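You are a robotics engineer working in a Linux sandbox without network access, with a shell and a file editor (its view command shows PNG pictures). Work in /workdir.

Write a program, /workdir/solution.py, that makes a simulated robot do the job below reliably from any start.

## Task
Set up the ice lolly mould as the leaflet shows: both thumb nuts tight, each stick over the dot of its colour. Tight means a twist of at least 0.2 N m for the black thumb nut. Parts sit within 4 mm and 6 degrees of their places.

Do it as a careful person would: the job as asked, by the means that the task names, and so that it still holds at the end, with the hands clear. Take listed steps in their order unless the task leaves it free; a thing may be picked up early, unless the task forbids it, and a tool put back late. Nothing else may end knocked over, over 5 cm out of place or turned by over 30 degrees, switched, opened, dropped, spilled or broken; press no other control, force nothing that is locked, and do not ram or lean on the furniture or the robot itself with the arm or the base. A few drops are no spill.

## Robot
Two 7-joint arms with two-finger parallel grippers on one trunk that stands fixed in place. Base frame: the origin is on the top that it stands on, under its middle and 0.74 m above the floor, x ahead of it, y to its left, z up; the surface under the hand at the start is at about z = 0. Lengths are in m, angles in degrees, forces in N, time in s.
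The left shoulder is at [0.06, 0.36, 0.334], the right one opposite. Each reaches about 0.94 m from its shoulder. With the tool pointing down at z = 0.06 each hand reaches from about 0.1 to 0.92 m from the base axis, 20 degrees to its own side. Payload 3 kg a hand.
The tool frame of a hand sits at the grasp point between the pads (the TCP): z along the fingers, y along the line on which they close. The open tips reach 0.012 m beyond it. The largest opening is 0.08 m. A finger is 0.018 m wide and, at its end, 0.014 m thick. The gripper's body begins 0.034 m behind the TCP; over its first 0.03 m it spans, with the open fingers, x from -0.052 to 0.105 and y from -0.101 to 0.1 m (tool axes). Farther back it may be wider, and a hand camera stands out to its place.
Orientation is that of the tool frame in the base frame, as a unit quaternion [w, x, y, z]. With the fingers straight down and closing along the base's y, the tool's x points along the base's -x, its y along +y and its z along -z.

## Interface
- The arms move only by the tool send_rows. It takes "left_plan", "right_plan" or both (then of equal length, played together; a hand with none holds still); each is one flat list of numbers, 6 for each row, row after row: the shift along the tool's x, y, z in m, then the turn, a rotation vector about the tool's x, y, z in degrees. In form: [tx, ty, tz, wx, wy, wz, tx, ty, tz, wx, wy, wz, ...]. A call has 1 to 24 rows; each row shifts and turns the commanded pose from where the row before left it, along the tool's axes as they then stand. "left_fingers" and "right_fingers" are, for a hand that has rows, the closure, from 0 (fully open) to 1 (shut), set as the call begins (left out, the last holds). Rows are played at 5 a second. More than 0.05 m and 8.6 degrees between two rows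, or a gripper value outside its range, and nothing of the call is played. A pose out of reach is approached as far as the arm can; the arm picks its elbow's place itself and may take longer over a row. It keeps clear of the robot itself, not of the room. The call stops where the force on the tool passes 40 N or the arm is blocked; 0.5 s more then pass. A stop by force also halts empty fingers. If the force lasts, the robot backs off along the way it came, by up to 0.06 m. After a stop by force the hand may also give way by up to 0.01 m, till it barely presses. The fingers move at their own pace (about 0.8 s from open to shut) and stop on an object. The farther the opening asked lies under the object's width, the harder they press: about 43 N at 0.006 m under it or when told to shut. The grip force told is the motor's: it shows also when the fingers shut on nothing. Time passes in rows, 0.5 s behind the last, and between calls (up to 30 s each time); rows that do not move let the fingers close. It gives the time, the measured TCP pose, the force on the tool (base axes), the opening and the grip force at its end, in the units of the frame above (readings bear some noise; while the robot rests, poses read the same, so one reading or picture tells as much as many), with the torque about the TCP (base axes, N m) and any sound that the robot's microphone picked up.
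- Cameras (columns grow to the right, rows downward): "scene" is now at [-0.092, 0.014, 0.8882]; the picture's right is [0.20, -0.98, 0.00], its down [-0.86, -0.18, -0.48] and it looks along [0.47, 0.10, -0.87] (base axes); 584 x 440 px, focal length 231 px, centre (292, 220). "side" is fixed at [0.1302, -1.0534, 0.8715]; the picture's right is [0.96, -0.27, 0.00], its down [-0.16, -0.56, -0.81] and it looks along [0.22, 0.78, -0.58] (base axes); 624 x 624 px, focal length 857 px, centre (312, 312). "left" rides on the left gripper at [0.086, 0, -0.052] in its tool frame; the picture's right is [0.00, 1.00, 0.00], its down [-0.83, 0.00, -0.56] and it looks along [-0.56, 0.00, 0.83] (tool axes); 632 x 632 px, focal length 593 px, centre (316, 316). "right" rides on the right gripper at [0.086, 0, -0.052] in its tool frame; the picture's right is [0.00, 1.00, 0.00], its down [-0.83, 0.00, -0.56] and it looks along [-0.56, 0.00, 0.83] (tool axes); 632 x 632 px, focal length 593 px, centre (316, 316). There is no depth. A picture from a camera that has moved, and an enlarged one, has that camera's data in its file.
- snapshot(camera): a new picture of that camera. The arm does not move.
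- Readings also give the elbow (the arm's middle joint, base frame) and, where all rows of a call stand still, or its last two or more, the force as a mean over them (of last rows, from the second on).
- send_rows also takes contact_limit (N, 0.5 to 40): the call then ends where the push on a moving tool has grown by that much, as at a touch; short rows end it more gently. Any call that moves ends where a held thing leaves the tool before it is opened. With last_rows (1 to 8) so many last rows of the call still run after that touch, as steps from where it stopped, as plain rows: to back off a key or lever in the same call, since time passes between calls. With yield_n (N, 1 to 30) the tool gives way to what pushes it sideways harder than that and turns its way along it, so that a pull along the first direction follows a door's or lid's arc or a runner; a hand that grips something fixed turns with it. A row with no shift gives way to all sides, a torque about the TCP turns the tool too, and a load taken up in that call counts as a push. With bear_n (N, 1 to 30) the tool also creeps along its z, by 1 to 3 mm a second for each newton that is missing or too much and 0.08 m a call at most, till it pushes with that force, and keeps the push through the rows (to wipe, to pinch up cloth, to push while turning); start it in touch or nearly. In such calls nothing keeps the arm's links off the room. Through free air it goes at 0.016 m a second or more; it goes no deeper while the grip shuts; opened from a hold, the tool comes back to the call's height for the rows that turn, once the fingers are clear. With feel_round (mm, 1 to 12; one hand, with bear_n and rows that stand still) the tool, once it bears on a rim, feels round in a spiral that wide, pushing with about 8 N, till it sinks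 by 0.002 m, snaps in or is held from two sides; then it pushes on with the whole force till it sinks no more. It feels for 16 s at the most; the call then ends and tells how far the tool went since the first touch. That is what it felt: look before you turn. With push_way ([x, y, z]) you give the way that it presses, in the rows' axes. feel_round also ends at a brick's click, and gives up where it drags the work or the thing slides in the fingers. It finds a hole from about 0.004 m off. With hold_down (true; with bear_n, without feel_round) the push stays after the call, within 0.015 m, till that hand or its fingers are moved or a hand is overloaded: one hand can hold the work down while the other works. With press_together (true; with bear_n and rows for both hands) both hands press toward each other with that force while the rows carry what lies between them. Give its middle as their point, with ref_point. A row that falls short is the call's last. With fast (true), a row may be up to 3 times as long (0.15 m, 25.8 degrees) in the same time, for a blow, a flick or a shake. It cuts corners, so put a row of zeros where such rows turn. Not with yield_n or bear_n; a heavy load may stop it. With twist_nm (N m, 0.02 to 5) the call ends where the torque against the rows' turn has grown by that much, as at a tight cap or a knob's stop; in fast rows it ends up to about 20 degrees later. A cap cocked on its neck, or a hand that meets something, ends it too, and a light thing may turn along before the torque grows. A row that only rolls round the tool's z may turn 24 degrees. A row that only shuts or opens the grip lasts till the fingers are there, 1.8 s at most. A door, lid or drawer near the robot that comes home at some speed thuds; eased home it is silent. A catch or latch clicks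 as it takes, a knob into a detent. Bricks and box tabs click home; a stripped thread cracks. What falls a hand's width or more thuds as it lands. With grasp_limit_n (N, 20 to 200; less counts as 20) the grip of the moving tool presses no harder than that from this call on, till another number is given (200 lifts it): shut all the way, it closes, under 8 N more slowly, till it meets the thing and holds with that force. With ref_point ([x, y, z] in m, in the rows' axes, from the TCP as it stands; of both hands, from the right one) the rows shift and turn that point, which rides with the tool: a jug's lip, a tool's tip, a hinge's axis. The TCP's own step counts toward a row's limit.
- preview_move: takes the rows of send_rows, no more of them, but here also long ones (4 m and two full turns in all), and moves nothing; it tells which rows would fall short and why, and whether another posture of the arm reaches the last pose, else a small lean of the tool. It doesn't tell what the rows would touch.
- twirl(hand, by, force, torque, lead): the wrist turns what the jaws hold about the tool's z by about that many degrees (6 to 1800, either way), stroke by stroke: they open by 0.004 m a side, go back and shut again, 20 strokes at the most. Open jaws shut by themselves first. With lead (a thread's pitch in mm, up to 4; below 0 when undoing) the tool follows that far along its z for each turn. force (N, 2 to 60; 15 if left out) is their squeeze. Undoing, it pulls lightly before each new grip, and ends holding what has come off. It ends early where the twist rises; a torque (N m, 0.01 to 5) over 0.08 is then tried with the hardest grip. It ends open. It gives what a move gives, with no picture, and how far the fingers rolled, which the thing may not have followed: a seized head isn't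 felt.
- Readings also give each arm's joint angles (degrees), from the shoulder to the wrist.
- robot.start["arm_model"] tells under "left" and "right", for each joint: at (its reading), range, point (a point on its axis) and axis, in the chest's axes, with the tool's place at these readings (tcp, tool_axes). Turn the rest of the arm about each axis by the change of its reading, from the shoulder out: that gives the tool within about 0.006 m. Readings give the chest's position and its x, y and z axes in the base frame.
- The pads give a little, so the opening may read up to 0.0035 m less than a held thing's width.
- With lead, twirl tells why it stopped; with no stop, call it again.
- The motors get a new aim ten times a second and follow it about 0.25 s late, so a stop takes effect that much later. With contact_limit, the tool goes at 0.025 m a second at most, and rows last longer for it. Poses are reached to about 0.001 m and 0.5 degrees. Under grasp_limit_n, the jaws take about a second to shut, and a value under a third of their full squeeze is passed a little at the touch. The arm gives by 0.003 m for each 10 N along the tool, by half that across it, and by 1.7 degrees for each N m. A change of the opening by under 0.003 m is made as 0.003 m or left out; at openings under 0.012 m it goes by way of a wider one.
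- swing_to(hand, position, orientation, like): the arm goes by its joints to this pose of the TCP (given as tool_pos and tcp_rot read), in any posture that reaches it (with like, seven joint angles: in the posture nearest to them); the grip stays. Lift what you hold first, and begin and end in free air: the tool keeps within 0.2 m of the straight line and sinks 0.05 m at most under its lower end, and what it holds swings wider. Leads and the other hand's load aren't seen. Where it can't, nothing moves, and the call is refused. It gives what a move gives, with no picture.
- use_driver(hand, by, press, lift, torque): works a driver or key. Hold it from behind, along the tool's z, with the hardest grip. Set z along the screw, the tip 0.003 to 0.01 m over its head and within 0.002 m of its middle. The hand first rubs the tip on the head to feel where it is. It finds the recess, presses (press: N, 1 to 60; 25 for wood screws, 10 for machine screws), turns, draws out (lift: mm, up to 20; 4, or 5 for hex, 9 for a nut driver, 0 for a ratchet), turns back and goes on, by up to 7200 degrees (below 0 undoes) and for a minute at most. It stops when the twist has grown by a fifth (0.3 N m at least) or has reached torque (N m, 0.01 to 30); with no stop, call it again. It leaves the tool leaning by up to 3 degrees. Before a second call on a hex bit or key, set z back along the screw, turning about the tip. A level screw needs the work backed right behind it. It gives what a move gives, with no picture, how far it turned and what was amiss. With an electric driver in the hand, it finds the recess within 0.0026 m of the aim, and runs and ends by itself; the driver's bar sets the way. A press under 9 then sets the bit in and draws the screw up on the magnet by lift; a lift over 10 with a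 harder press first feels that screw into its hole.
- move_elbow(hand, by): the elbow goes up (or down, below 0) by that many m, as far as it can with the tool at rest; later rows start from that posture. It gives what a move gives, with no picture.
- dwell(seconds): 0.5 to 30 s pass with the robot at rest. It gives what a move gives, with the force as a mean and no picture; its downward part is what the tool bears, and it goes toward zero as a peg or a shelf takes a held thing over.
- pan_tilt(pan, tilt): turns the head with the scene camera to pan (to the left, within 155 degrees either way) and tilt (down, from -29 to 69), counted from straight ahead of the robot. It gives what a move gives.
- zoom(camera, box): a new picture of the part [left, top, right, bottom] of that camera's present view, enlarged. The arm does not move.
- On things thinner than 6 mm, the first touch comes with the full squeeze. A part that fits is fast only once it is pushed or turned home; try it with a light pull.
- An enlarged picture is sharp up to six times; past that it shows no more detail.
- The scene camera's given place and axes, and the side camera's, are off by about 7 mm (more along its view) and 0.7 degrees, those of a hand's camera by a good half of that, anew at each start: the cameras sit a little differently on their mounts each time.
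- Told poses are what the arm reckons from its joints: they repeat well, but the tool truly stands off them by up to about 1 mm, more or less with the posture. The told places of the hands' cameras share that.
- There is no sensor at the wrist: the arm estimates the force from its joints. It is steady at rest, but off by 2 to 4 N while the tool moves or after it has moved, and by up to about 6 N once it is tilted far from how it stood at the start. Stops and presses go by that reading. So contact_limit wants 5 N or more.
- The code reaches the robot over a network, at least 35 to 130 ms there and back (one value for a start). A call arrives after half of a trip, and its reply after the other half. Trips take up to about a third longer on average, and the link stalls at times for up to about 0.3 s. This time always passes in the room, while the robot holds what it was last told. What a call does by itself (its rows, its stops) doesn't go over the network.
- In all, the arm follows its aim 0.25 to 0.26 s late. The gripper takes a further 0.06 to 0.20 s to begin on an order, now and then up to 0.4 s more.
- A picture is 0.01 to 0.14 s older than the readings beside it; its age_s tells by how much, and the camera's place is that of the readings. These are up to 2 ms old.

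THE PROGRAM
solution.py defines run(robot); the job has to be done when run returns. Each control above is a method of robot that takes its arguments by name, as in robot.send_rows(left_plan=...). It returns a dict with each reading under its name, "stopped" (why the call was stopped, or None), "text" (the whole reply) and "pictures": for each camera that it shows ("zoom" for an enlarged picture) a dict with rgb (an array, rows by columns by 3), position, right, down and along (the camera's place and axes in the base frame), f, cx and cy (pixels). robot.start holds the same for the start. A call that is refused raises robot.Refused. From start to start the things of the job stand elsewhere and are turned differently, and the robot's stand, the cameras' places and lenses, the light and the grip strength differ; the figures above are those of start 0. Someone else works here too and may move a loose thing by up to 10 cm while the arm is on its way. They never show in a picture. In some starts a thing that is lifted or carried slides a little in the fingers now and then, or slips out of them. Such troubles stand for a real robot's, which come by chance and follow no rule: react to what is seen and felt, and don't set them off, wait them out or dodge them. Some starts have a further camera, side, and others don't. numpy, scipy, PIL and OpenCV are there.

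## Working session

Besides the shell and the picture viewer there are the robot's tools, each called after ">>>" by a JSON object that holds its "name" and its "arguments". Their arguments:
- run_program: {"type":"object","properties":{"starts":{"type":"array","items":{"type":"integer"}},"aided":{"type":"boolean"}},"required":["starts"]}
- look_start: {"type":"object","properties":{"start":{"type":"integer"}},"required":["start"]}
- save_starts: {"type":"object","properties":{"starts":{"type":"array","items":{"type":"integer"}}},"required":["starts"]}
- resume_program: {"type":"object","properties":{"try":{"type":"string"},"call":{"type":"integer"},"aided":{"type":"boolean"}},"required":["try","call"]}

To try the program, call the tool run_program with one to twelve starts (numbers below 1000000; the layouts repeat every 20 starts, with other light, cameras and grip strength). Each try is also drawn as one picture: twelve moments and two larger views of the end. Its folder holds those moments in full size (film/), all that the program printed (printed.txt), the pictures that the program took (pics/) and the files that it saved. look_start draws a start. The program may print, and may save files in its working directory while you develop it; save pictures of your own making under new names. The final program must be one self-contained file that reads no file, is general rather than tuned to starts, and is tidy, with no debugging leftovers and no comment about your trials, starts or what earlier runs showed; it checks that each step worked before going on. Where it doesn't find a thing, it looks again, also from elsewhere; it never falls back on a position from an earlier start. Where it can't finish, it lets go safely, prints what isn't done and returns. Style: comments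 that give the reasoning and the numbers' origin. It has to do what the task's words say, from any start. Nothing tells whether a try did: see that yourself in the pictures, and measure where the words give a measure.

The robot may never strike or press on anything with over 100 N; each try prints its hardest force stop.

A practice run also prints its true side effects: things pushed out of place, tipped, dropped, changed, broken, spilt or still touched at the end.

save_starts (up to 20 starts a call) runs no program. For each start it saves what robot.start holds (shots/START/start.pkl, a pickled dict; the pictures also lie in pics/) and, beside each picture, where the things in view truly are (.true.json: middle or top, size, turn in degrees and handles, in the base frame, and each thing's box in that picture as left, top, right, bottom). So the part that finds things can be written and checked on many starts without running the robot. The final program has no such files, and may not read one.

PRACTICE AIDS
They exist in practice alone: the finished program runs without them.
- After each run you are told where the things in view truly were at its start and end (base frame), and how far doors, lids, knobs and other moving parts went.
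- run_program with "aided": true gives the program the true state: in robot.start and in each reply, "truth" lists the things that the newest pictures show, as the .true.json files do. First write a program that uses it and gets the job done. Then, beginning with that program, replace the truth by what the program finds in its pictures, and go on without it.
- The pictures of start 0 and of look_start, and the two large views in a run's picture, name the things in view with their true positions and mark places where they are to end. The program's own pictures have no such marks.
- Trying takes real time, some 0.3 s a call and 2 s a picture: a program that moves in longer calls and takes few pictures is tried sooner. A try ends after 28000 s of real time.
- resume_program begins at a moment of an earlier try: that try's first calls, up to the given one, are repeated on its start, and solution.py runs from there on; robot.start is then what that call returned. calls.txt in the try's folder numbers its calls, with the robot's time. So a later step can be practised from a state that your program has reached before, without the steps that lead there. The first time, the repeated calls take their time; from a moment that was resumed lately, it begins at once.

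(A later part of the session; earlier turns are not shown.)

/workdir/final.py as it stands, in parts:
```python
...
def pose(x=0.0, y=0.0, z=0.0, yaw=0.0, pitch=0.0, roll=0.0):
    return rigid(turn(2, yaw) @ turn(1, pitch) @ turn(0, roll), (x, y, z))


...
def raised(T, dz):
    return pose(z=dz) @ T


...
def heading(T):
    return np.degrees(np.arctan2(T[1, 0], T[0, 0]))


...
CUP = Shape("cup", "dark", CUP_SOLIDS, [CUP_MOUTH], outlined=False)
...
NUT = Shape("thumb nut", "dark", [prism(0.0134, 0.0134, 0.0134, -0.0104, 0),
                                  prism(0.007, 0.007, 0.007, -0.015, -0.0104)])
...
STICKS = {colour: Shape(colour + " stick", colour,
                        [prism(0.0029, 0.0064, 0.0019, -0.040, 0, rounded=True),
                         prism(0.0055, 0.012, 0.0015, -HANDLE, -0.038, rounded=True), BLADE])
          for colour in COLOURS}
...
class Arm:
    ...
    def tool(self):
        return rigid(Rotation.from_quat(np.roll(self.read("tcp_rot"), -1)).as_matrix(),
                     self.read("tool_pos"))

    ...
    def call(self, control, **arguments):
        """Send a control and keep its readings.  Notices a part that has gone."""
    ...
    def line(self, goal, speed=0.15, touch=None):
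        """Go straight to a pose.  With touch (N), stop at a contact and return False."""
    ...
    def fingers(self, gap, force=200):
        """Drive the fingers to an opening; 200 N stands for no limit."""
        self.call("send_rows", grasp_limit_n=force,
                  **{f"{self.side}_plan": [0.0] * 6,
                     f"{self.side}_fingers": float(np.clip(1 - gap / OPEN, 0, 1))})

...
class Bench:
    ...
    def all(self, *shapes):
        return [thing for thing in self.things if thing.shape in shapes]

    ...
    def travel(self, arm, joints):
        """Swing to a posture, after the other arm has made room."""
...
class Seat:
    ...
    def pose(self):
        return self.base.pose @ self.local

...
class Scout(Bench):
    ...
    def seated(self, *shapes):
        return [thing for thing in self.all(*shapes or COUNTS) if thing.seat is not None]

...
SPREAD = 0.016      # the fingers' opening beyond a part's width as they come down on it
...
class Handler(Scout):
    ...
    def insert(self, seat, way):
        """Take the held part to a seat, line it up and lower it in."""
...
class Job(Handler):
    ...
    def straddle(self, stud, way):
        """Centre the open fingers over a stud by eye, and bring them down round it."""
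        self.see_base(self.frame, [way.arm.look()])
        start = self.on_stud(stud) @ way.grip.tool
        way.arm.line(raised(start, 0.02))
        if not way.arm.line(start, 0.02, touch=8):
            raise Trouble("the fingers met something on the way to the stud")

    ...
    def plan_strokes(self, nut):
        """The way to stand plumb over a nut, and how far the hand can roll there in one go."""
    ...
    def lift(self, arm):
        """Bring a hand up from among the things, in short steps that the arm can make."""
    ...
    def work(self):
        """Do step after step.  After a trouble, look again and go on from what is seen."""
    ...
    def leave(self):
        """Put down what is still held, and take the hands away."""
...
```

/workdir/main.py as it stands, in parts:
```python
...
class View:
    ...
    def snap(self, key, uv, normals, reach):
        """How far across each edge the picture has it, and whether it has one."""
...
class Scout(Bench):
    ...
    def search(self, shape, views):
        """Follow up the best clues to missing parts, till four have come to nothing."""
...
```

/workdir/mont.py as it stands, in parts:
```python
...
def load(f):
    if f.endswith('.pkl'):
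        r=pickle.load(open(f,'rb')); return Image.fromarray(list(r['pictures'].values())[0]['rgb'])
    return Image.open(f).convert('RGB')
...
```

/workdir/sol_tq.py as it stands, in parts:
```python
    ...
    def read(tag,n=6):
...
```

```bash
cd /workdir && grep -l "^TT" runs/*/log.txt | head; for f in $(grep -l "^TT" runs/*/log.txt | head -2); do echo $f; grep "^TT" $f | cut -c1-200; done | head -110
```

```text
runs/025_start45/log.txt
runs/025_start58/log.txt
runs/025_start45/log.txt
TT open [-0.18  0.04  0.05] [0.6 0.5 1.2] 0.0 -67.6 [(-172.0, [0.2, 0.148, 0.056]), (81.0, [0.325, 0.165, 0.107])]
TT shut [-0.23  0.13  0.05] [ 2.1 -0.7  3.2] 32.2 -67.7 [(-172.0, [0.2, 0.148, 0.056]), (81.0, [0.325, 0.165, 0.107])]
TT stopped in row 11 (right hand): the torque grew by the amount asked; the commanded pose is now the measured one
TT turned [-0.5  -0.19 -0.06] [0.6 0.8 1.3] 32.0 -77.1 [(-172.0, [0.2, 0.148, 0.056]), (80.0, [0.325, 0.165, 0.107])]
TT dwell [-0.52  0.42  0.14] [ 0.7 -0.4  2.5] 31.3 -76.9 [(-172.0, [0.2, 0.148, 0.056]), (81.0, [0.325, 0.165, 0.107])]
TT open [-0.41  0.05  0.  ] [0.7 0.3 1.3] 0.0 -76.9 [(-172.0, [0.2, 0.148, 0.056]), (81.0, [0.325, 0.165, 0.107])]
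TT open [0.   0.1  0.16] [1.1 0.2 0.9] 0.0 -67.2 [(-172.0, [0.2, 0.148, 0.056]), (81.0, [0.325, 0.165, 0.107])]
TT shut [ 0.15 -0.12 -0.02] [2.9 1.5 1.1] 31.8 -67.3 [(-173.0, [0.199, 0.148, 0.056]), (80.0, [0.324, 0.164, 0.107])]
TT stopped in row 11 (right hand): the torque grew by the amount asked; the commanded pose is now the measured one
TT turned [-0.12  0.15  0.08] [1.1 0.  1. ] 31.6 -76.4 [(-173.0, [0.199, 0.148, 0.056]), (80.0, [0.324, 0.164, 0.107])]
TT dwell [-0.3   0.52  0.19] [1.6 2.2 0. ] 32.0 -76.2 [(-173.0, [0.199, 0.148, 0.056]), (81.0, [0.324, 0.164, 0.107])]
TT open [-0.16  0.11  0.18] [0.7 0.9 0.2] 0.0 -76.0 [(-173.0, [0.199, 0.148, 0.056]), (81.0, [0.324, 0.164, 0.107])]
TT open [-0.31 -0.07  0.03] [0.3 1.1 0.1] 0.0 -127.1 [(-173.0, [0.199, 0.148, 0.056]), (81.0, [0.324, 0.164, 0.107])]
TT shut [-0.18 -0.03  0.1 ] [1.4 1.4 0.2] 32.1 -127.0 [(-173.0, [0.199, 0.148, 0.056]), (81.0, [0.324, 0.164, 0.107])]
TT back [-0.19 -0.09  0.08] [0.1 0.4 2.8] 32.3 -126.4 [(-173.0, [0.199, 0.148, 0.056]), (81.0, [0.324, 0.164, 0.107])]
TT back [-0.3  -0.1   0.11] [-0.1  0.2  3.4] 31.7 -125.4 [(-173.0, [0.199, 0.148, 0.056]), (81.0, [0.324, 0.164, 0.107])]
TT back [-0.34 -0.07  0.12] [-1.1 -0.3  5.1] 32.1 -124.4 [(-173.0, [0.199, 0.148, 0.056]), (81.0, [0.324, 0.164, 0.107])]
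TT back [-0.21 -0.03  0.01] [-0.7  0.7  4.3] 31.9 -123.5 [(-173.0, [0.199, 0.148, 0.056]), (81.0, [0.324, 0.164, 0.107])]
TT back [-0.09 -0.05 -0.13] [2.  0.8 3.9] 32.1 -119.7 [(-173.0, [0.199, 0.148, 0.056]), (83.0, [0.324, 0.164, 0.107])]
TT back [-0.18  0.17  0.04] [0.6 0.4 4.3] 31.5 -115.5 [(-173.0, [0.199, 0.148, 0.056]), (87.0, [0.324, 0.164, 0.107])]
TT back [-0.05  0.14 -0.03] [-0.9 -0.4  4.8] 32.1 -111.6 [(-173.0, [0.199, 0.148, 0.056]), (91.0, [0.324, 0.164, 0.107])]
TT back [-0.18 -0.23 -0.12] [2.  1.9 1.3] 32.1 -107.2 [(-173.0, [0.199, 0.148, 0.056]), (95.0, [0.324, 0.164, 0.107])]
TT back [-0.17  0.    0.01] [-1.1 -0.2  5.3] 31.9 -103.5 [(-173.0, [0.199, 0.148, 0.056]), (99.0, [0.324, 0.164, 0.107])]
TT back [-0.22 -0.1   0.11] [ 0.6 -0.2  4.1] 32.2 -99.5 [(-173.0, [0.199, 0.148, 0.056]), (103.0, [0.324, 0.164, 0.107])]
TT back [-0.24 -0.08  0.09] [0.4 0.  3.4] 31.9 -95.2 [(-173.0, [0.199, 0.148, 0.056]), (108.0, [0.324, 0.164, 0.107])]
TT back [-0.23 -0.11  0.05] [-0.9 -0.3  3. ] 32.4 -91.1 [(-173.0, [0.199, 0.148, 0.056]), (111.0, [0.324, 0.164, 0.107])]
TT back [-0.26  0.02  0.09] [ 0.8 -0.6  4.7] 32.2 -87.1 [(-173.0, [0.199, 0.148, 0.056]), (115.0, [0.324, 0.164, 0.107])]
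TT back [-0.24  0.12 -0.02] [0.4 0.3 3.8] 32.2 -83.4 [(-173.0, [0.199, 0.148, 0.056]), (119.0, [0.324, 0.164, 0.107])]
TT on [-0.18 -0.1   0.02] [ 0.4 -0.4  4. ] 31.8 -86.0 [(-173.0, [0.199, 0.148, 0.056]), (116.0, [0.324, 0.164, 0.107])]
TT on [-0.16 -0.02  0.12] [ 0.7 -0.8  4.4] 32.1 -89.0 [(-173.0, [0.199, 0.148, 0.056]), (113.0, [0.324, 0.164, 0.107])]
TT on [-0.07  0.    0.1 ] [-0.9 -0.5  2.5] 32.5 -92.1 [(-173.0, [0.199, 0.148, 0.056]), (110.0, [0.324, 0.164, 0.107])]
TT on [-0.04 -0.17  0.21] [-1.7 -0.2  3.3] 32.3 -95.1 [(-173.0, [0.199, 0.148, 0.056]), (107.0, [0.324, 0.164, 0.107])]
TT on [-0.02 -0.26  0.21] [-0.7 -0.8  4.4] 32.5 -98.1 [(-173.0, [0.199, 0.148, 0.056]), (104.0, [0.324, 0.164, 0.107])]
TT on [-0.13 -0.28  0.14] [-0.5  0.8  3.9] 32.0 -101.1 [(-173.0, [0.199, 0.148, 0.056]), (101.0, [0.324, 0.164, 0.107])]
TT on [-0.25  0.11  0.16] [-1.3 -0.6  5.5] 32.1 -104.4 [(-173.0, [0.199, 0.148, 0.056]), (98.0, [0.324, 0.164, 0.107])]
TT on [-0.12 -0.22  0.13] [-0.7 -1.5  5.3] 31.3 -107.2 [(-173.0, [0.199, 0.148, 0.056]), (95.0, [0.324, 0.164, 0.107])]
TT on [-0.18  0.33  0.16] [ 1.  -0.7  5.1] 31.9 -110.0 [(-173.0, [0.199, 0.148, 0.056]), (93.0, [0.324, 0.164, 0.107])]
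TT on [-0.26 -0.33  0.04] [0.2 1.7 1.7] 32.4 -113.1 [(-173.0, [0.199, 0.148, 0.056]), (89.0, [0.324, 0.164, 0.107])]
TT on [-0.39  0.12  0.34] [1. 1. 3.] 31.6 -116.0 [(-173.0, [0.199, 0.148, 0.056]), (87.0, [0.324, 0.164, 0.107])]
TT on [-0.34 -0.01  0.4 ] [ 1.1 -1.   5.1] 31.9 -118.7 [(-173.0, [0.199, 0.148, 0.056]), (84.0, [0.324, 0.164, 0.107])]
TT on [-0.34 -0.1   0.48] [-0.5 -0.6  4.8] 31.5 -121.8 [(-173.0, [0.199, 0.148, 0.056]), (81.0, [0.324, 0.164, 0.107])]
TT on [-0.1   0.05  0.54] [-0.2 -0.5  4.7] 32.5 -124.5 [(-173.0, [0.199, 0.148, 0.056]), (79.0, [0.324, 0.164, 0.107])]
TT open [-0.19  0.06  0.  ] [0.6 0.2 0.7] 0.0 -125.1 [(-173.0, [0.199, 0.148, 0.056]), (79.0, [0.324, 0.164, 0.107])]
runs/025_start58/log.txt
TT open [0.   0.08 0.05] [1.5 0.  0.1] 0.1 109.4 [(4.0, [0.16, -0.132, 0.056]), (172.0, [0.285, -0.123, 0.107])]
TT shut [ 0.02 -0.06 -0.15] [3.1 0.8 1. ] 32.2 109.2 [(4.0, [0.16, -0.132, 0.056]), (172.0, [0.285, -0.123, 0.107])]
TT stopped in row 6 (left hand): the torque grew by the amount asked; the commanded pose is now the measured one
TT turned [-0.17  0.59 -0.16] [4.6 2.5 1.2] 32.0 105.4 [(4.0, [0.16, -0.132, 0.056]), (172.0, [0.285, -0.123, 0.107])]
TT dwell [-0.03  0.02  0.11] [ 2.7  0.1 -0.5] 31.8 105.5 [(4.0, [0.16, -0.132, 0.056]), (172.0, [0.285, -0.123, 0.107])]
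TT open [-0.07  0.21  0.04] [ 2.2  0.6 -1.1] 0.1 105.5 [(4.0, [0.16, -0.132, 0.056]), (172.0, [0.285, -0.123, 0.107])]
TT open [0.03 0.1  0.15] [ 1.3 -0.1  1.2] 0.0 109.6 [(4.0, [0.16, -0.132, 0.056]), (172.0, [0.285, -0.123, 0.107])]
TT shut [0.08 0.07 0.07] [1.3 0.  1.6] 32.3 109.5 [(4.0, [0.16, -0.132, 0.056]), (172.0, [0.285, -0.123, 0.107])]
TT stopped in row 6 (left hand): the torque grew by the amount asked; the commanded pose is now the measured one
TT turned [0.19 0.29 0.11] [ 3.3 -0.5  0.2] 32.2 105.2 [(4.0, [0.16, -0.132, 0.056]), (172.0, [0.285, -0.123, 0.107])]
TT dwell [-0.2   0.64 -0.02] [2.7 1.7 1.6] 32.2 105.2 [(4.0, [0.16, -0.132, 0.056]), (172.0, [0.285, -0.123, 0.107])]
TT open [-0.1   0.33  0.15] [2.8 0.7 0.1] 0.1 105.2 [(4.0, [0.16, -0.132, 0.056]), (172.0, [0.285, -0.123, 0.107])]
TT open [-0.15  0.21  0.05] [1.8 0.4 0.7] 0.0 49.2 [(4.0, [0.16, -0.132, 0.056]), (172.0, [0.285, -0.123, 0.107])]
TT shut [0.   0.22 0.14] [ 1.4  0.2 -0.4] 31.5 49.3 [(4.0, [0.16, -0.132, 0.056]), (172.0, [0.285, -0.123, 0.107])]
TT back [-0.03  0.28 -0.07] [ 2.4 -0.6 -0.5] 32.2 49.8 [(4.0, [0.16, -0.132, 0.056]), (172.0, [0.285, -0.123, 0.107])]
TT back [0.02 0.54 0.  ] [3.4 2.  2.1] 31.6 50.9 [(4.0, [0.16, -0.132, 0.056]), (172.0, [0.285, -0.123, 0.107])]
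TT back [ 0.03  0.16 -0.03] [0.  1.4 2.9] 32.2 52.0 [(4.0, [0.16, -0.132, 0.056]), (172.0, [0.285, -0.123, 0.107])]
TT back [-0.16  0.05  0.05] [ 1.  -1.2  2.7] 32.5 53.0 [(4.0, [0.16, -0.132, 0.056]), (172.0, [0.285, -0.123, 0.107])]
TT back [-0.12  0.4   0.17] [ 2.3  0.1 -0.6] 32.4 57.2 [(4.0, [0.16, -0.132, 0.056]), (172.0, [0.285, -0.123, 0.107])]
TT back [-0.08  0.27 -0.13] [ 2.  -0.6 -1.3] 31.9 60.8 [(4.0, [0.16, -0.132, 0.056]), (174.0, [0.285, -0.123, 0.107])]
TT back [-0.08  0.24 -0.22] [2.3 1.5 1.1] 32.1 64.8 [(4.0, [0.16, -0.132, 0.056]), (177.0, [0.285, -0.123, 0.107])]
TT back [-0.13  0.37 -0.15] [0.9 2.1 3.2] 31.8 68.8 [(4.0, [0.16, -0.132, 0.056]), (-179.0, [0.285, -0.123, 0.107])]
TT back [ 0.18  0.03 -0.14] [ 1.2 -0.6  1.3] 32.1 73.0 [(4.0, [0.16, -0.132, 0.056]), (-175.0, [0.285, -0.123, 0.107])]
TT back [ 0.21  0.44 -0.06] [ 2.3 -0.1  2.5] 31.8 77.1 [(4.0, [0.16, -0.132, 0.056]), (-170.0, [0.285, -0.123, 0.107])]
TT back [0.14 0.08 0.  ] [-0.5  2.1  3.4] 32.1 81.1 [(4.0, [0.16, -0.132, 0.056]), (-167.0, [0.285, -0.123, 0.107])]
TT back [ 0.18  0.31 -0.04] [3.2 0.3 0.7] 31.7 85.1 [(4.0, [0.16, -0.132, 0.056]), (-162.0, [0.285, -0.123, 0.107])]
TT back [-0.12  0.22 -0.02] [ 0.8  1.7 -0.2] 31.7 89.0 [(4.0, [0.16, -0.132, 0.056]), (-159.0, [0.285, -0.123, 0.107])]
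TT back [ 0.15  0.44 -0.05] [ 3.5 -0.2  0.1] 32.2 93.1 [(4.0, [0.16, -0.132, 0.056]), (-154.0, [0.285, -0.123, 0.107])]
TT on [ 0.09  0.39 -0.01] [ 2.6 -0.1  0.3] 32.2 90.3 [(4.0, [0.16, -0.132, 0.056]), (-157.0, [0.285, -0.123, 0.107])]
TT on [0.11 0.23 0.05] [ 1.9 -0.3 -0.9] 32.1 87.2 [(4.0, [0.16, -0.132, 0.056]), (-160.0, [0.285, -0.123, 0.107])]
TT on [0.03 0.02 0.04] [0.1 1.1 0.6] 31.9 84.1 [(4.0, [0.16, -0.132, 0.056]), (-163.0, [0.285, -0.123, 0.107])]
TT on [ 0.06  0.37 -0.05] [0.9 0.5 1.9] 31.8 81.0 [(4.0, [0.16, -0.132, 0.056]), (-167.0, [0.285, -0.123, 0.107])]
TT on [-0.15 -0.01  0.04] [ 1.6  0.2 -0.8] 32.2 78.2 [(4.0, [0.16, -0.132, 0.056]), (-169.0, [0.285, -0.123, 0.107])]
TT on [-0.09  0.24 -0.02] [0.4 2.5 2.7] 31.9 75.2 [(4.0, [0.16, -0.132, 0.056]), (-172.0, [0.285, -0.123, 0.107])]
TT on [-0.06 -0.04  0.08] [1.  0.1 0.6] 32.1 72.3 [(4.0, [0.16, -0.132, 0.056]), (-175.0, [0.285, -0.122, 0.107])]
TT on [-0.29 -0.05  0.17] [0.7 0.  0.9] 31.7 69.5 [(4.0, [0.16, -0.132, 0.056]), (-178.0, [0.285, -0.122, 0.107])]
TT on [-0.11  0.08  0.11] [ 1.9  0.  -0.3] 32.3 66.4 [(4.0, [0.16, -0.132, 0.056]), (179.0, [0.285, -0.122, 0.107])]
TT on [-0.08  0.18  0.15] [0.5 1.1 0.1] 31.9 63.5 [(4.0, [0.16, -0.132, 0.056]), (176.0, [0.285, -0.122, 0.107])]
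TT on [0.16 0.22 0.37] [ 2.3 -2.6  0.2] 31.6 60.9 [(4.0, [0.16, -0.132, 0.056]), (174.0, [0.285, -0.122, 0.107])]
TT on [0.03 0.3  0.28] [2.3 0.3 0.9] 31.6 57.9 [(4.0, [0.16, -0.132, 0.056]), (171.0, [0.285, -0.123, 0.107])]
TT on [0.2  0.5  0.43] [3.1 1.1 0.1] 32.1 54.9 [(4.0, [0.16, -0.132, 0.056]), (168.0, [0.285, -0.123, 0.107])]
TT on [0.05 0.18 0.45] [-0.4  2.5  0.4] 32.0 52.0 [(4.0, [0.16, -0.132, 0.056]), (166.0, [0.286, -0.123, 0.107])]
TT on [0.04 0.26 0.55] [ 1.5 -1.1 -1.1] 31.9 49.0 [(4.0, [0.16, -0.132, 0.056]), (163.0, [0.286, -0.122, 0.107])]
TT open [-0.03  0.23  0.  ] [1.9 0.1 0.4] 0.1 48.3 [(4.0, [0.16, -0.132, 0.056]), (163.0, [0.286, -0.122, 0.107])]
```

```bash
cd /workdir && cat > t31.py <<'EOF'
import pickle,glob,sys,re,numpy as np
wrap=lambda a:(a+180)%360-180
for d in sorted(glob.glob('runs/034_start*')):
    L=open(d+'/log.txt').read().split('\n')
    tw=[(int(l.split()[0][1:]),l) for l in L if l.startswith('  #') and ' twirl ' in l]
    stops=[n for n,l in tw if '!!' in l and ('rose' in l or 'too hard' in l)]
    snaps=sorted(glob.glob(d+'/snap*.pkl')); num=lambda f:int(re.search(r'snap(\d+)',f).group(1))
    def rel(f):
        t=pickle.load(open(f,'rb'))['truth'] or []
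        fr=[x for x in t if 'frame' in x['name']]
        if not fr: return None
        fr=fr[0]; a=np.radians(fr['yaw']); o={}
        for x in t:
            if 'nut' in x['name'] and x['centre'][2]>.1:
                s=(np.array(x['centre'])-fr['centre'])[:2]@[np.cos(a),np.sin(a)]
                o['+' if s>0 else '-']=(int(wrap(x['yaw']-fr['yaw'])),x['centre'][2])
        return o
    print(d[-3:],'end',rel(snaps[-1]))
    for n in stops:
        after=[f for f in snaps if num(f)>n][:2]
        print('    stop',n,[(num(f),rel(f)) for f in after])
EOF
python3 t31.py; grep -n "twirl" runs/034_start160/log.txt | grep '!!' | cut -c1-420 | tail -4
```

```text
160 end {'-': (169, 0.107), '+': (150, 0.107)}
    stop 497 [(500, {'+': (153, 0.107)}), (513, {'+': (149, 0.107)})]
    stop 672 [(675, {'-': (177, 0.107), '+': (150, 0.107)}), (690, {'-': (169, 0.107), '+': (150, 0.107)})]
161 end {'-': (-12, 0.107), '+': (115, 0.107)}
    stop 527 [(530, {'+': (120, 0.107)}), (543, {'+': (116, 0.107)})]
    stop 646 [(649, {'-': (-5, 0.107), '+': (115, 0.107)}), (664, {'-': (-12, 0.107), '+': (115, 0.107)})]
162 end {'+': (26, 0.107), '-': (-133, 0.107)}
    stop 685 [(688, {'-': (-126, 0.107)}), (710, {'-': (-133, 0.107)})]
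    stop 880 [(883, {'+': (35, 0.107), '-': (-133, 0.107)}), (897, {'+': (26, 0.107), '-': (-133, 0.107)})]
163 end {'-': (156, 0.107), '+': (176, 0.107)}
    stop 364 [(367, {'+': (-179, 0.107)}), (383, {'+': (176, 0.107)})]
    stop 598 [(601, {'-': (161, 0.107), '+': (176, 0.107)}), (622, {'-': (156, 0.107), '+': (176, 0.107)})]
164 end {'-': (-123, 0.107), '+': (-178, 0.107)}
    stop 639 [(642, {'-': (-123, 0.107), '+': (-176, 0.107)}), (664, {'-': (-123, 0.107), '+': (-180, 0.107)})]
165 end {'-': (85, 0.107), '+': (77, 0.107)}
    stop 539 [(542, {'-': (86, 0.107)}), (553, {'-': (84, 0.107)})]
    stop 863 [(866, {'-': (85, 0.107), '+': (83, 0.107)}), (878, {'-': (85, 0.107), '+': (77, 0.107)})]
166 end {'-': (-122, 0.107), '+': (137, 0.107)}
    stop 612 [(615, {'+': (146, 0.107)}), (636, {'+': (138, 0.107)})]
    stop 824 [(827, {'-': (-113, 0.107), '+': (138, 0.107)}), (840, {'-': (-121, 0.107), '+': (138, 0.107)})]
167 end {'-': (128, 0.107), '+': (-156, 0.107)}
    stop 770 [(773, {'-': (130, 0.107), '+': (-156, 0.107)}), (787, {'-': (128, 0.107), '+': (-156, 0.107)})]
168 end {'-': (-81, 0.107), '+': (-60, 0.107)}
    stop 580 [(583, {'+': (-53, 0.107)}), (596, {'+': (-61, 0.107)})]
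    stop 695 [(698, {'-': (-77, 0.107), '+': (-60, 0.107)}), (721, {'-': (-81, 0.107), '+': (-60, 0.107)})]
169 end {'+': (85, 0.107), '-': (-101, 0.107)}
    stop 640 [(643, {'+': (85, 0.107), '-': (-96, 0.107)}), (655, {'+': (85, 0.107), '-': (-101, 0.107)})]
174 end {'-': (115, 0.107), '+': (56, 0.107)}
    stop 799 [(802, {'-': (115, 0.107), '+': (62, 0.107)}), (824, {'-': (115, 0.107), '+': (56, 0.107)})]
176 end {'+': (2, 0.107), '-': (-86, 0.107)}
    stop 584 [(587, None), (608, None)]
    stop 944 [(947, {'+': (2, 0.107), '-': (-74, 0.107)}), (968, {'+': (2, 0.107), '-': (-86, 0.107)})]
912:  #666 1286.8 (1817) twirl r {'by': 150, 'torque': 0.32, 'lead': 1.25} p[0.2912, 0.2555, 0.1136] F[-0.6, -0.9, -0.4] g0.0413/0.0 q[61, 35, 9, 102, -8, 43, 60] !! fingers rolled: 150.0 strokes: 2
914:  #668 1299.7 (1838) twirl r {'by': 150, 'torque': 0.32, 'lead': 1.25} p[0.2907, 0.2555, 0.1134] F[0.3, -1.5, 0.0] g0.0413/0.0 q[61, 35, 9, 102, -8, 43, 60] !! fingers rolled: 150.0 strokes: 2
916:  #670 1313.1 (1866) twirl r {'by': 150, 'torque': 0.32, 'lead': 1.25} p[0.2913, 0.2557, 0.1128] F[0.9, -1.3, 0.7] g0.0387/0.1 q[61, 35, 9, 102, -8, 44, 60] !! fingers rolled: 150.0 strokes: 2
918:  #672 1335.2 (1908) twirl r {'by': 150, 'torque': 0.32, 'lead': 1.25} p[0.2909, 0.2551, 0.1145] F[0.3, -0.3, -1.1] g0.0407/0.1 q[52, 36, 19, 102, -16, 44, 15] !! fingers rolled: 114.0 strokes: 3 stopped: the twist at the wrist rose to the torque asked for
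```

```bash
cd /workdir && cat > sol_tq.py <<'EOF'
"""practice only (aided): bar and nuts by the final program's steps, then the torque curve round each nut's end angle"""
import sys,traceback,os,json
os.environ['OMP_NUM_THREADS']='1'
sys.path.insert(0,'/workdir')
from final import *
def measure(b,nut,out):
    for arm in b.arms: b.lift(arm)
    way,stroke=b.plan_strokes(nut)
    if not way: out.append(dict(seat=int(nut.seat),err='no way')); return
    arm=way.arm; P=f'{arm.side}_plan'
    arm.fingers(way.grip.width+SPREAD); b.travel(arm,way.joints)
    b.straddle(nut.seat,way)
    rec=dict(seat=int(nut.seat),arm=arm.side,stroke=stroke,steps=[]); out.append(rec)
    def read(tag,text=''):
        s=dict(tag=tag,tq=np.array(arm.read('ft_torque')).tolist(),F=np.array(arm.read('force')).tolist(),gap=float(arm.gap),
               grip=float(arm.read('finger_force')),head=float(heading(arm.tool)),t=float(arm.readings['time']),text=text)
        tr=b.robot.snapshot(camera=arm.side).get('truth') or []
        nuts=[t for t in tr if 'nut' in t['name'] and norm(np.array(t['centre'])[:2]-arm.tool[:2,3])<.02]
        fr=[t for t in tr if 'frame' in t['name']]
        s.update(nut=nuts[0]['yaw'] if nuts else None,frame=fr[0]['yaw'] if fr else None)
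        rec['steps'].append(s); return s
    start=arm.aim; s=read('left')
    # square the jaws to the flats by the true angle, without touching the nut
    roll=(heading(start)-s['nut']-FLAT)%45
    roll+=45*(roll<30 and stroke>=105)
    at=start@pose(yaw=roll); arm.line(at)
    read('open'); arm.fingers(0); read('shut')
    def step(tag,deg):
        r=arm.call('send_rows',**{P:[0,0,0,0,0,deg/3]*3})
        return read(tag,' '.join(l for l in r['text'].split('\n') if 'sound' in l or 'crack' in l))
    pos=0
    for top in (3,3,3,30):
        while pos>-27: pos-=3; step('back',-3)
        while pos<top: pos+=3; step('on',3)
    arm.aim=arm.tool
    arm.fingers(way.grip.width+SPREAD); read('free')
    arm.line(raised(arm.aim,.04),.06)
FLAT=float(open('/workdir/flat.txt').read())
def run(robot):
    b=Job(robot); out=[]
    def undone(all=b.undone):
        return [x for x in all() if x[2] is not CUP and not any(x[2] is s for s in STICKS.values())]
    b.undone=undone; b.last_look=lambda:None
    try:
        b.work()
        print('undone:',[t for t,_,_ in b.undone()])
        for nut in b.seated(NUT):
            try: measure(b,nut,out)
            except Trouble as e: print('measure trouble',e)
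            json.dump(out,open('tq.json','w'))
    except Exception: print(traceback.format_exc()[-500:])
    b.leave()
EOF
python3 - <<'EOF'
# at which heading relative to the nut's true yaw do the jaws meet its flats?
import json,glob,numpy as np
v=[]
for d in sorted(glob.glob('/workdir/runs/036_start*')):
    for r in json.load(open(d+'/tq.json')):
        if r.get('steps'):
            x=r['steps'][2]; v.append((round((x['head']-x['nut'])%45,1),x['gap']))
print(sorted(v))
EOF
grep -n "CUP" final.py | head -40
```

```text
[(18.2, 0.025), (18.8, 0.0245), (21.0, 0.0246), (21.3, 0.0245), (21.5, 0.0246), (21.6, 0.0246), (21.8, 0.0243), (22.0, 0.0244), (22.1, 0.0245), (22.6, 0.0244), (22.7, 0.0243), (22.9, 0.0247), (23.0, 0.0246), (23.1, 0.0244), (23.1, 0.0245), (23.3, 0.0245), (23.4, 0.0248), (23.5, 0.0245), (23.5, 0.0248), (23.6, 0.0242), (23.6, 0.0244), (23.6, 0.0246), (24.2, 0.0246)]
197:CUP_SOLIDS = [prism(0.0115, 0.0225, 0.008, -0.013, 0),
200:CUP_MOUTH = ring(0.0106, 0.0219, 0.007, 0)
201:CUP = Shape("cup", "dark", CUP_SOLIDS, [CUP_MOUTH], outlined=False)
202:CUP_SIDE = Shape("cup", "any", CUP_SOLIDS)      # as it looks where its mouth doesn't show
203:CUP_CLOSE = Shape("cup", "any", CUP_SOLIDS, [CUP_MOUTH],        # and in the hand, with the flange's edges
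206:               FRAME.rims[:1] + [CUP_MOUTH + (x, 0, RIM_Z) for x in PLACES], outlined=False)
221:COUNTS = {CUP: 6, BAR: 1, NUT: 2, **{stick: 2 for stick in STICKS.values()}}
232:RESTS = {CUP: [resting(CUP), resting(CUP, pitch=84.4), resting(CUP, roll=83.5), resting(CUP, pitch=180)],
240:                 (CUP, "ZYZ", range(0, 360, 15), range(0, 181, 15), range(0, 180, 45)),
398:        return CUP_SIDE if shape is CUP and (eye[2] < 0.34 or tilt(where) > 25) else shape
599:    outline = CUP_SIDE if shape is CUP else shape
1118:YAWS = {CUP: range(0, 180, 10), CUP_SIDE: range(0, 360, 6), BAR: range(0, 180, 2), NUT: range(0, 360, 30)}
1186:    if view.aspect(shape, where) is CUP_SIDE:       # a mirror has no colour of its own
1188:    if shape is CUP:        # the inside mirrors itself and is black, but for some streaks
1353:        if shape is CUP:        # its foot is 4 mm narrower than the pocket on each side
1354:            seats = [Seat(self.frame, i, pose(x, 0, RIM_Z), DECK_Z + CUP.depth - RIM_Z, 0.002)
1409:        extra = {CUP: -0.016, BAR: 0.01, NUT: 0}[shape]
1432:                aspect = CUP_SIDE if shape is CUP and tilt(rest) > 25 else shape
1481:        if shape is CUP:
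1482:            score -= 0.12 * min(norm(np.abs(where[2, :3]) - np.abs(rest[2, :3])) for rest in RESTS[CUP])
1584:        blockers = self.blockers(but=[self.frame, base, *self.all(CUP, LEAFLET)])
1585:        shape = {FRAME: FRAME if self.seats(CUP) else FILLED, BAR: BAR, TRAY: SLOTTED}[base.shape]
1587:            blockers += [solid for cup in self.seated(CUP) for solid in cup.solids()[:2]]
1689:    CUP: [Grip(pose(0, 0, -0.011, yaw), lean, 0.045, 0, 0.011)
1696:    + [*rim_grips(CUP)],
1889:        if shape in (CUP, NUT) and not slid:    # these show too little to better the grip as it was aimed
1893:            where, score = settle(CUP_CLOSE if shape is CUP else shape, [view],
2147:            stages = [Way(10 + grip.cost, arm, grip) for arm, grip in holds if onward and shape in (CUP, NUT)
```

```bash
cd /workdir && sed -i "s|^FLAT=.*|FLAT=22.5|" sol_tq.py && python3 -c "import sol_tq" && cp sol_tq.py solution.py
```

```text
(no output)
```

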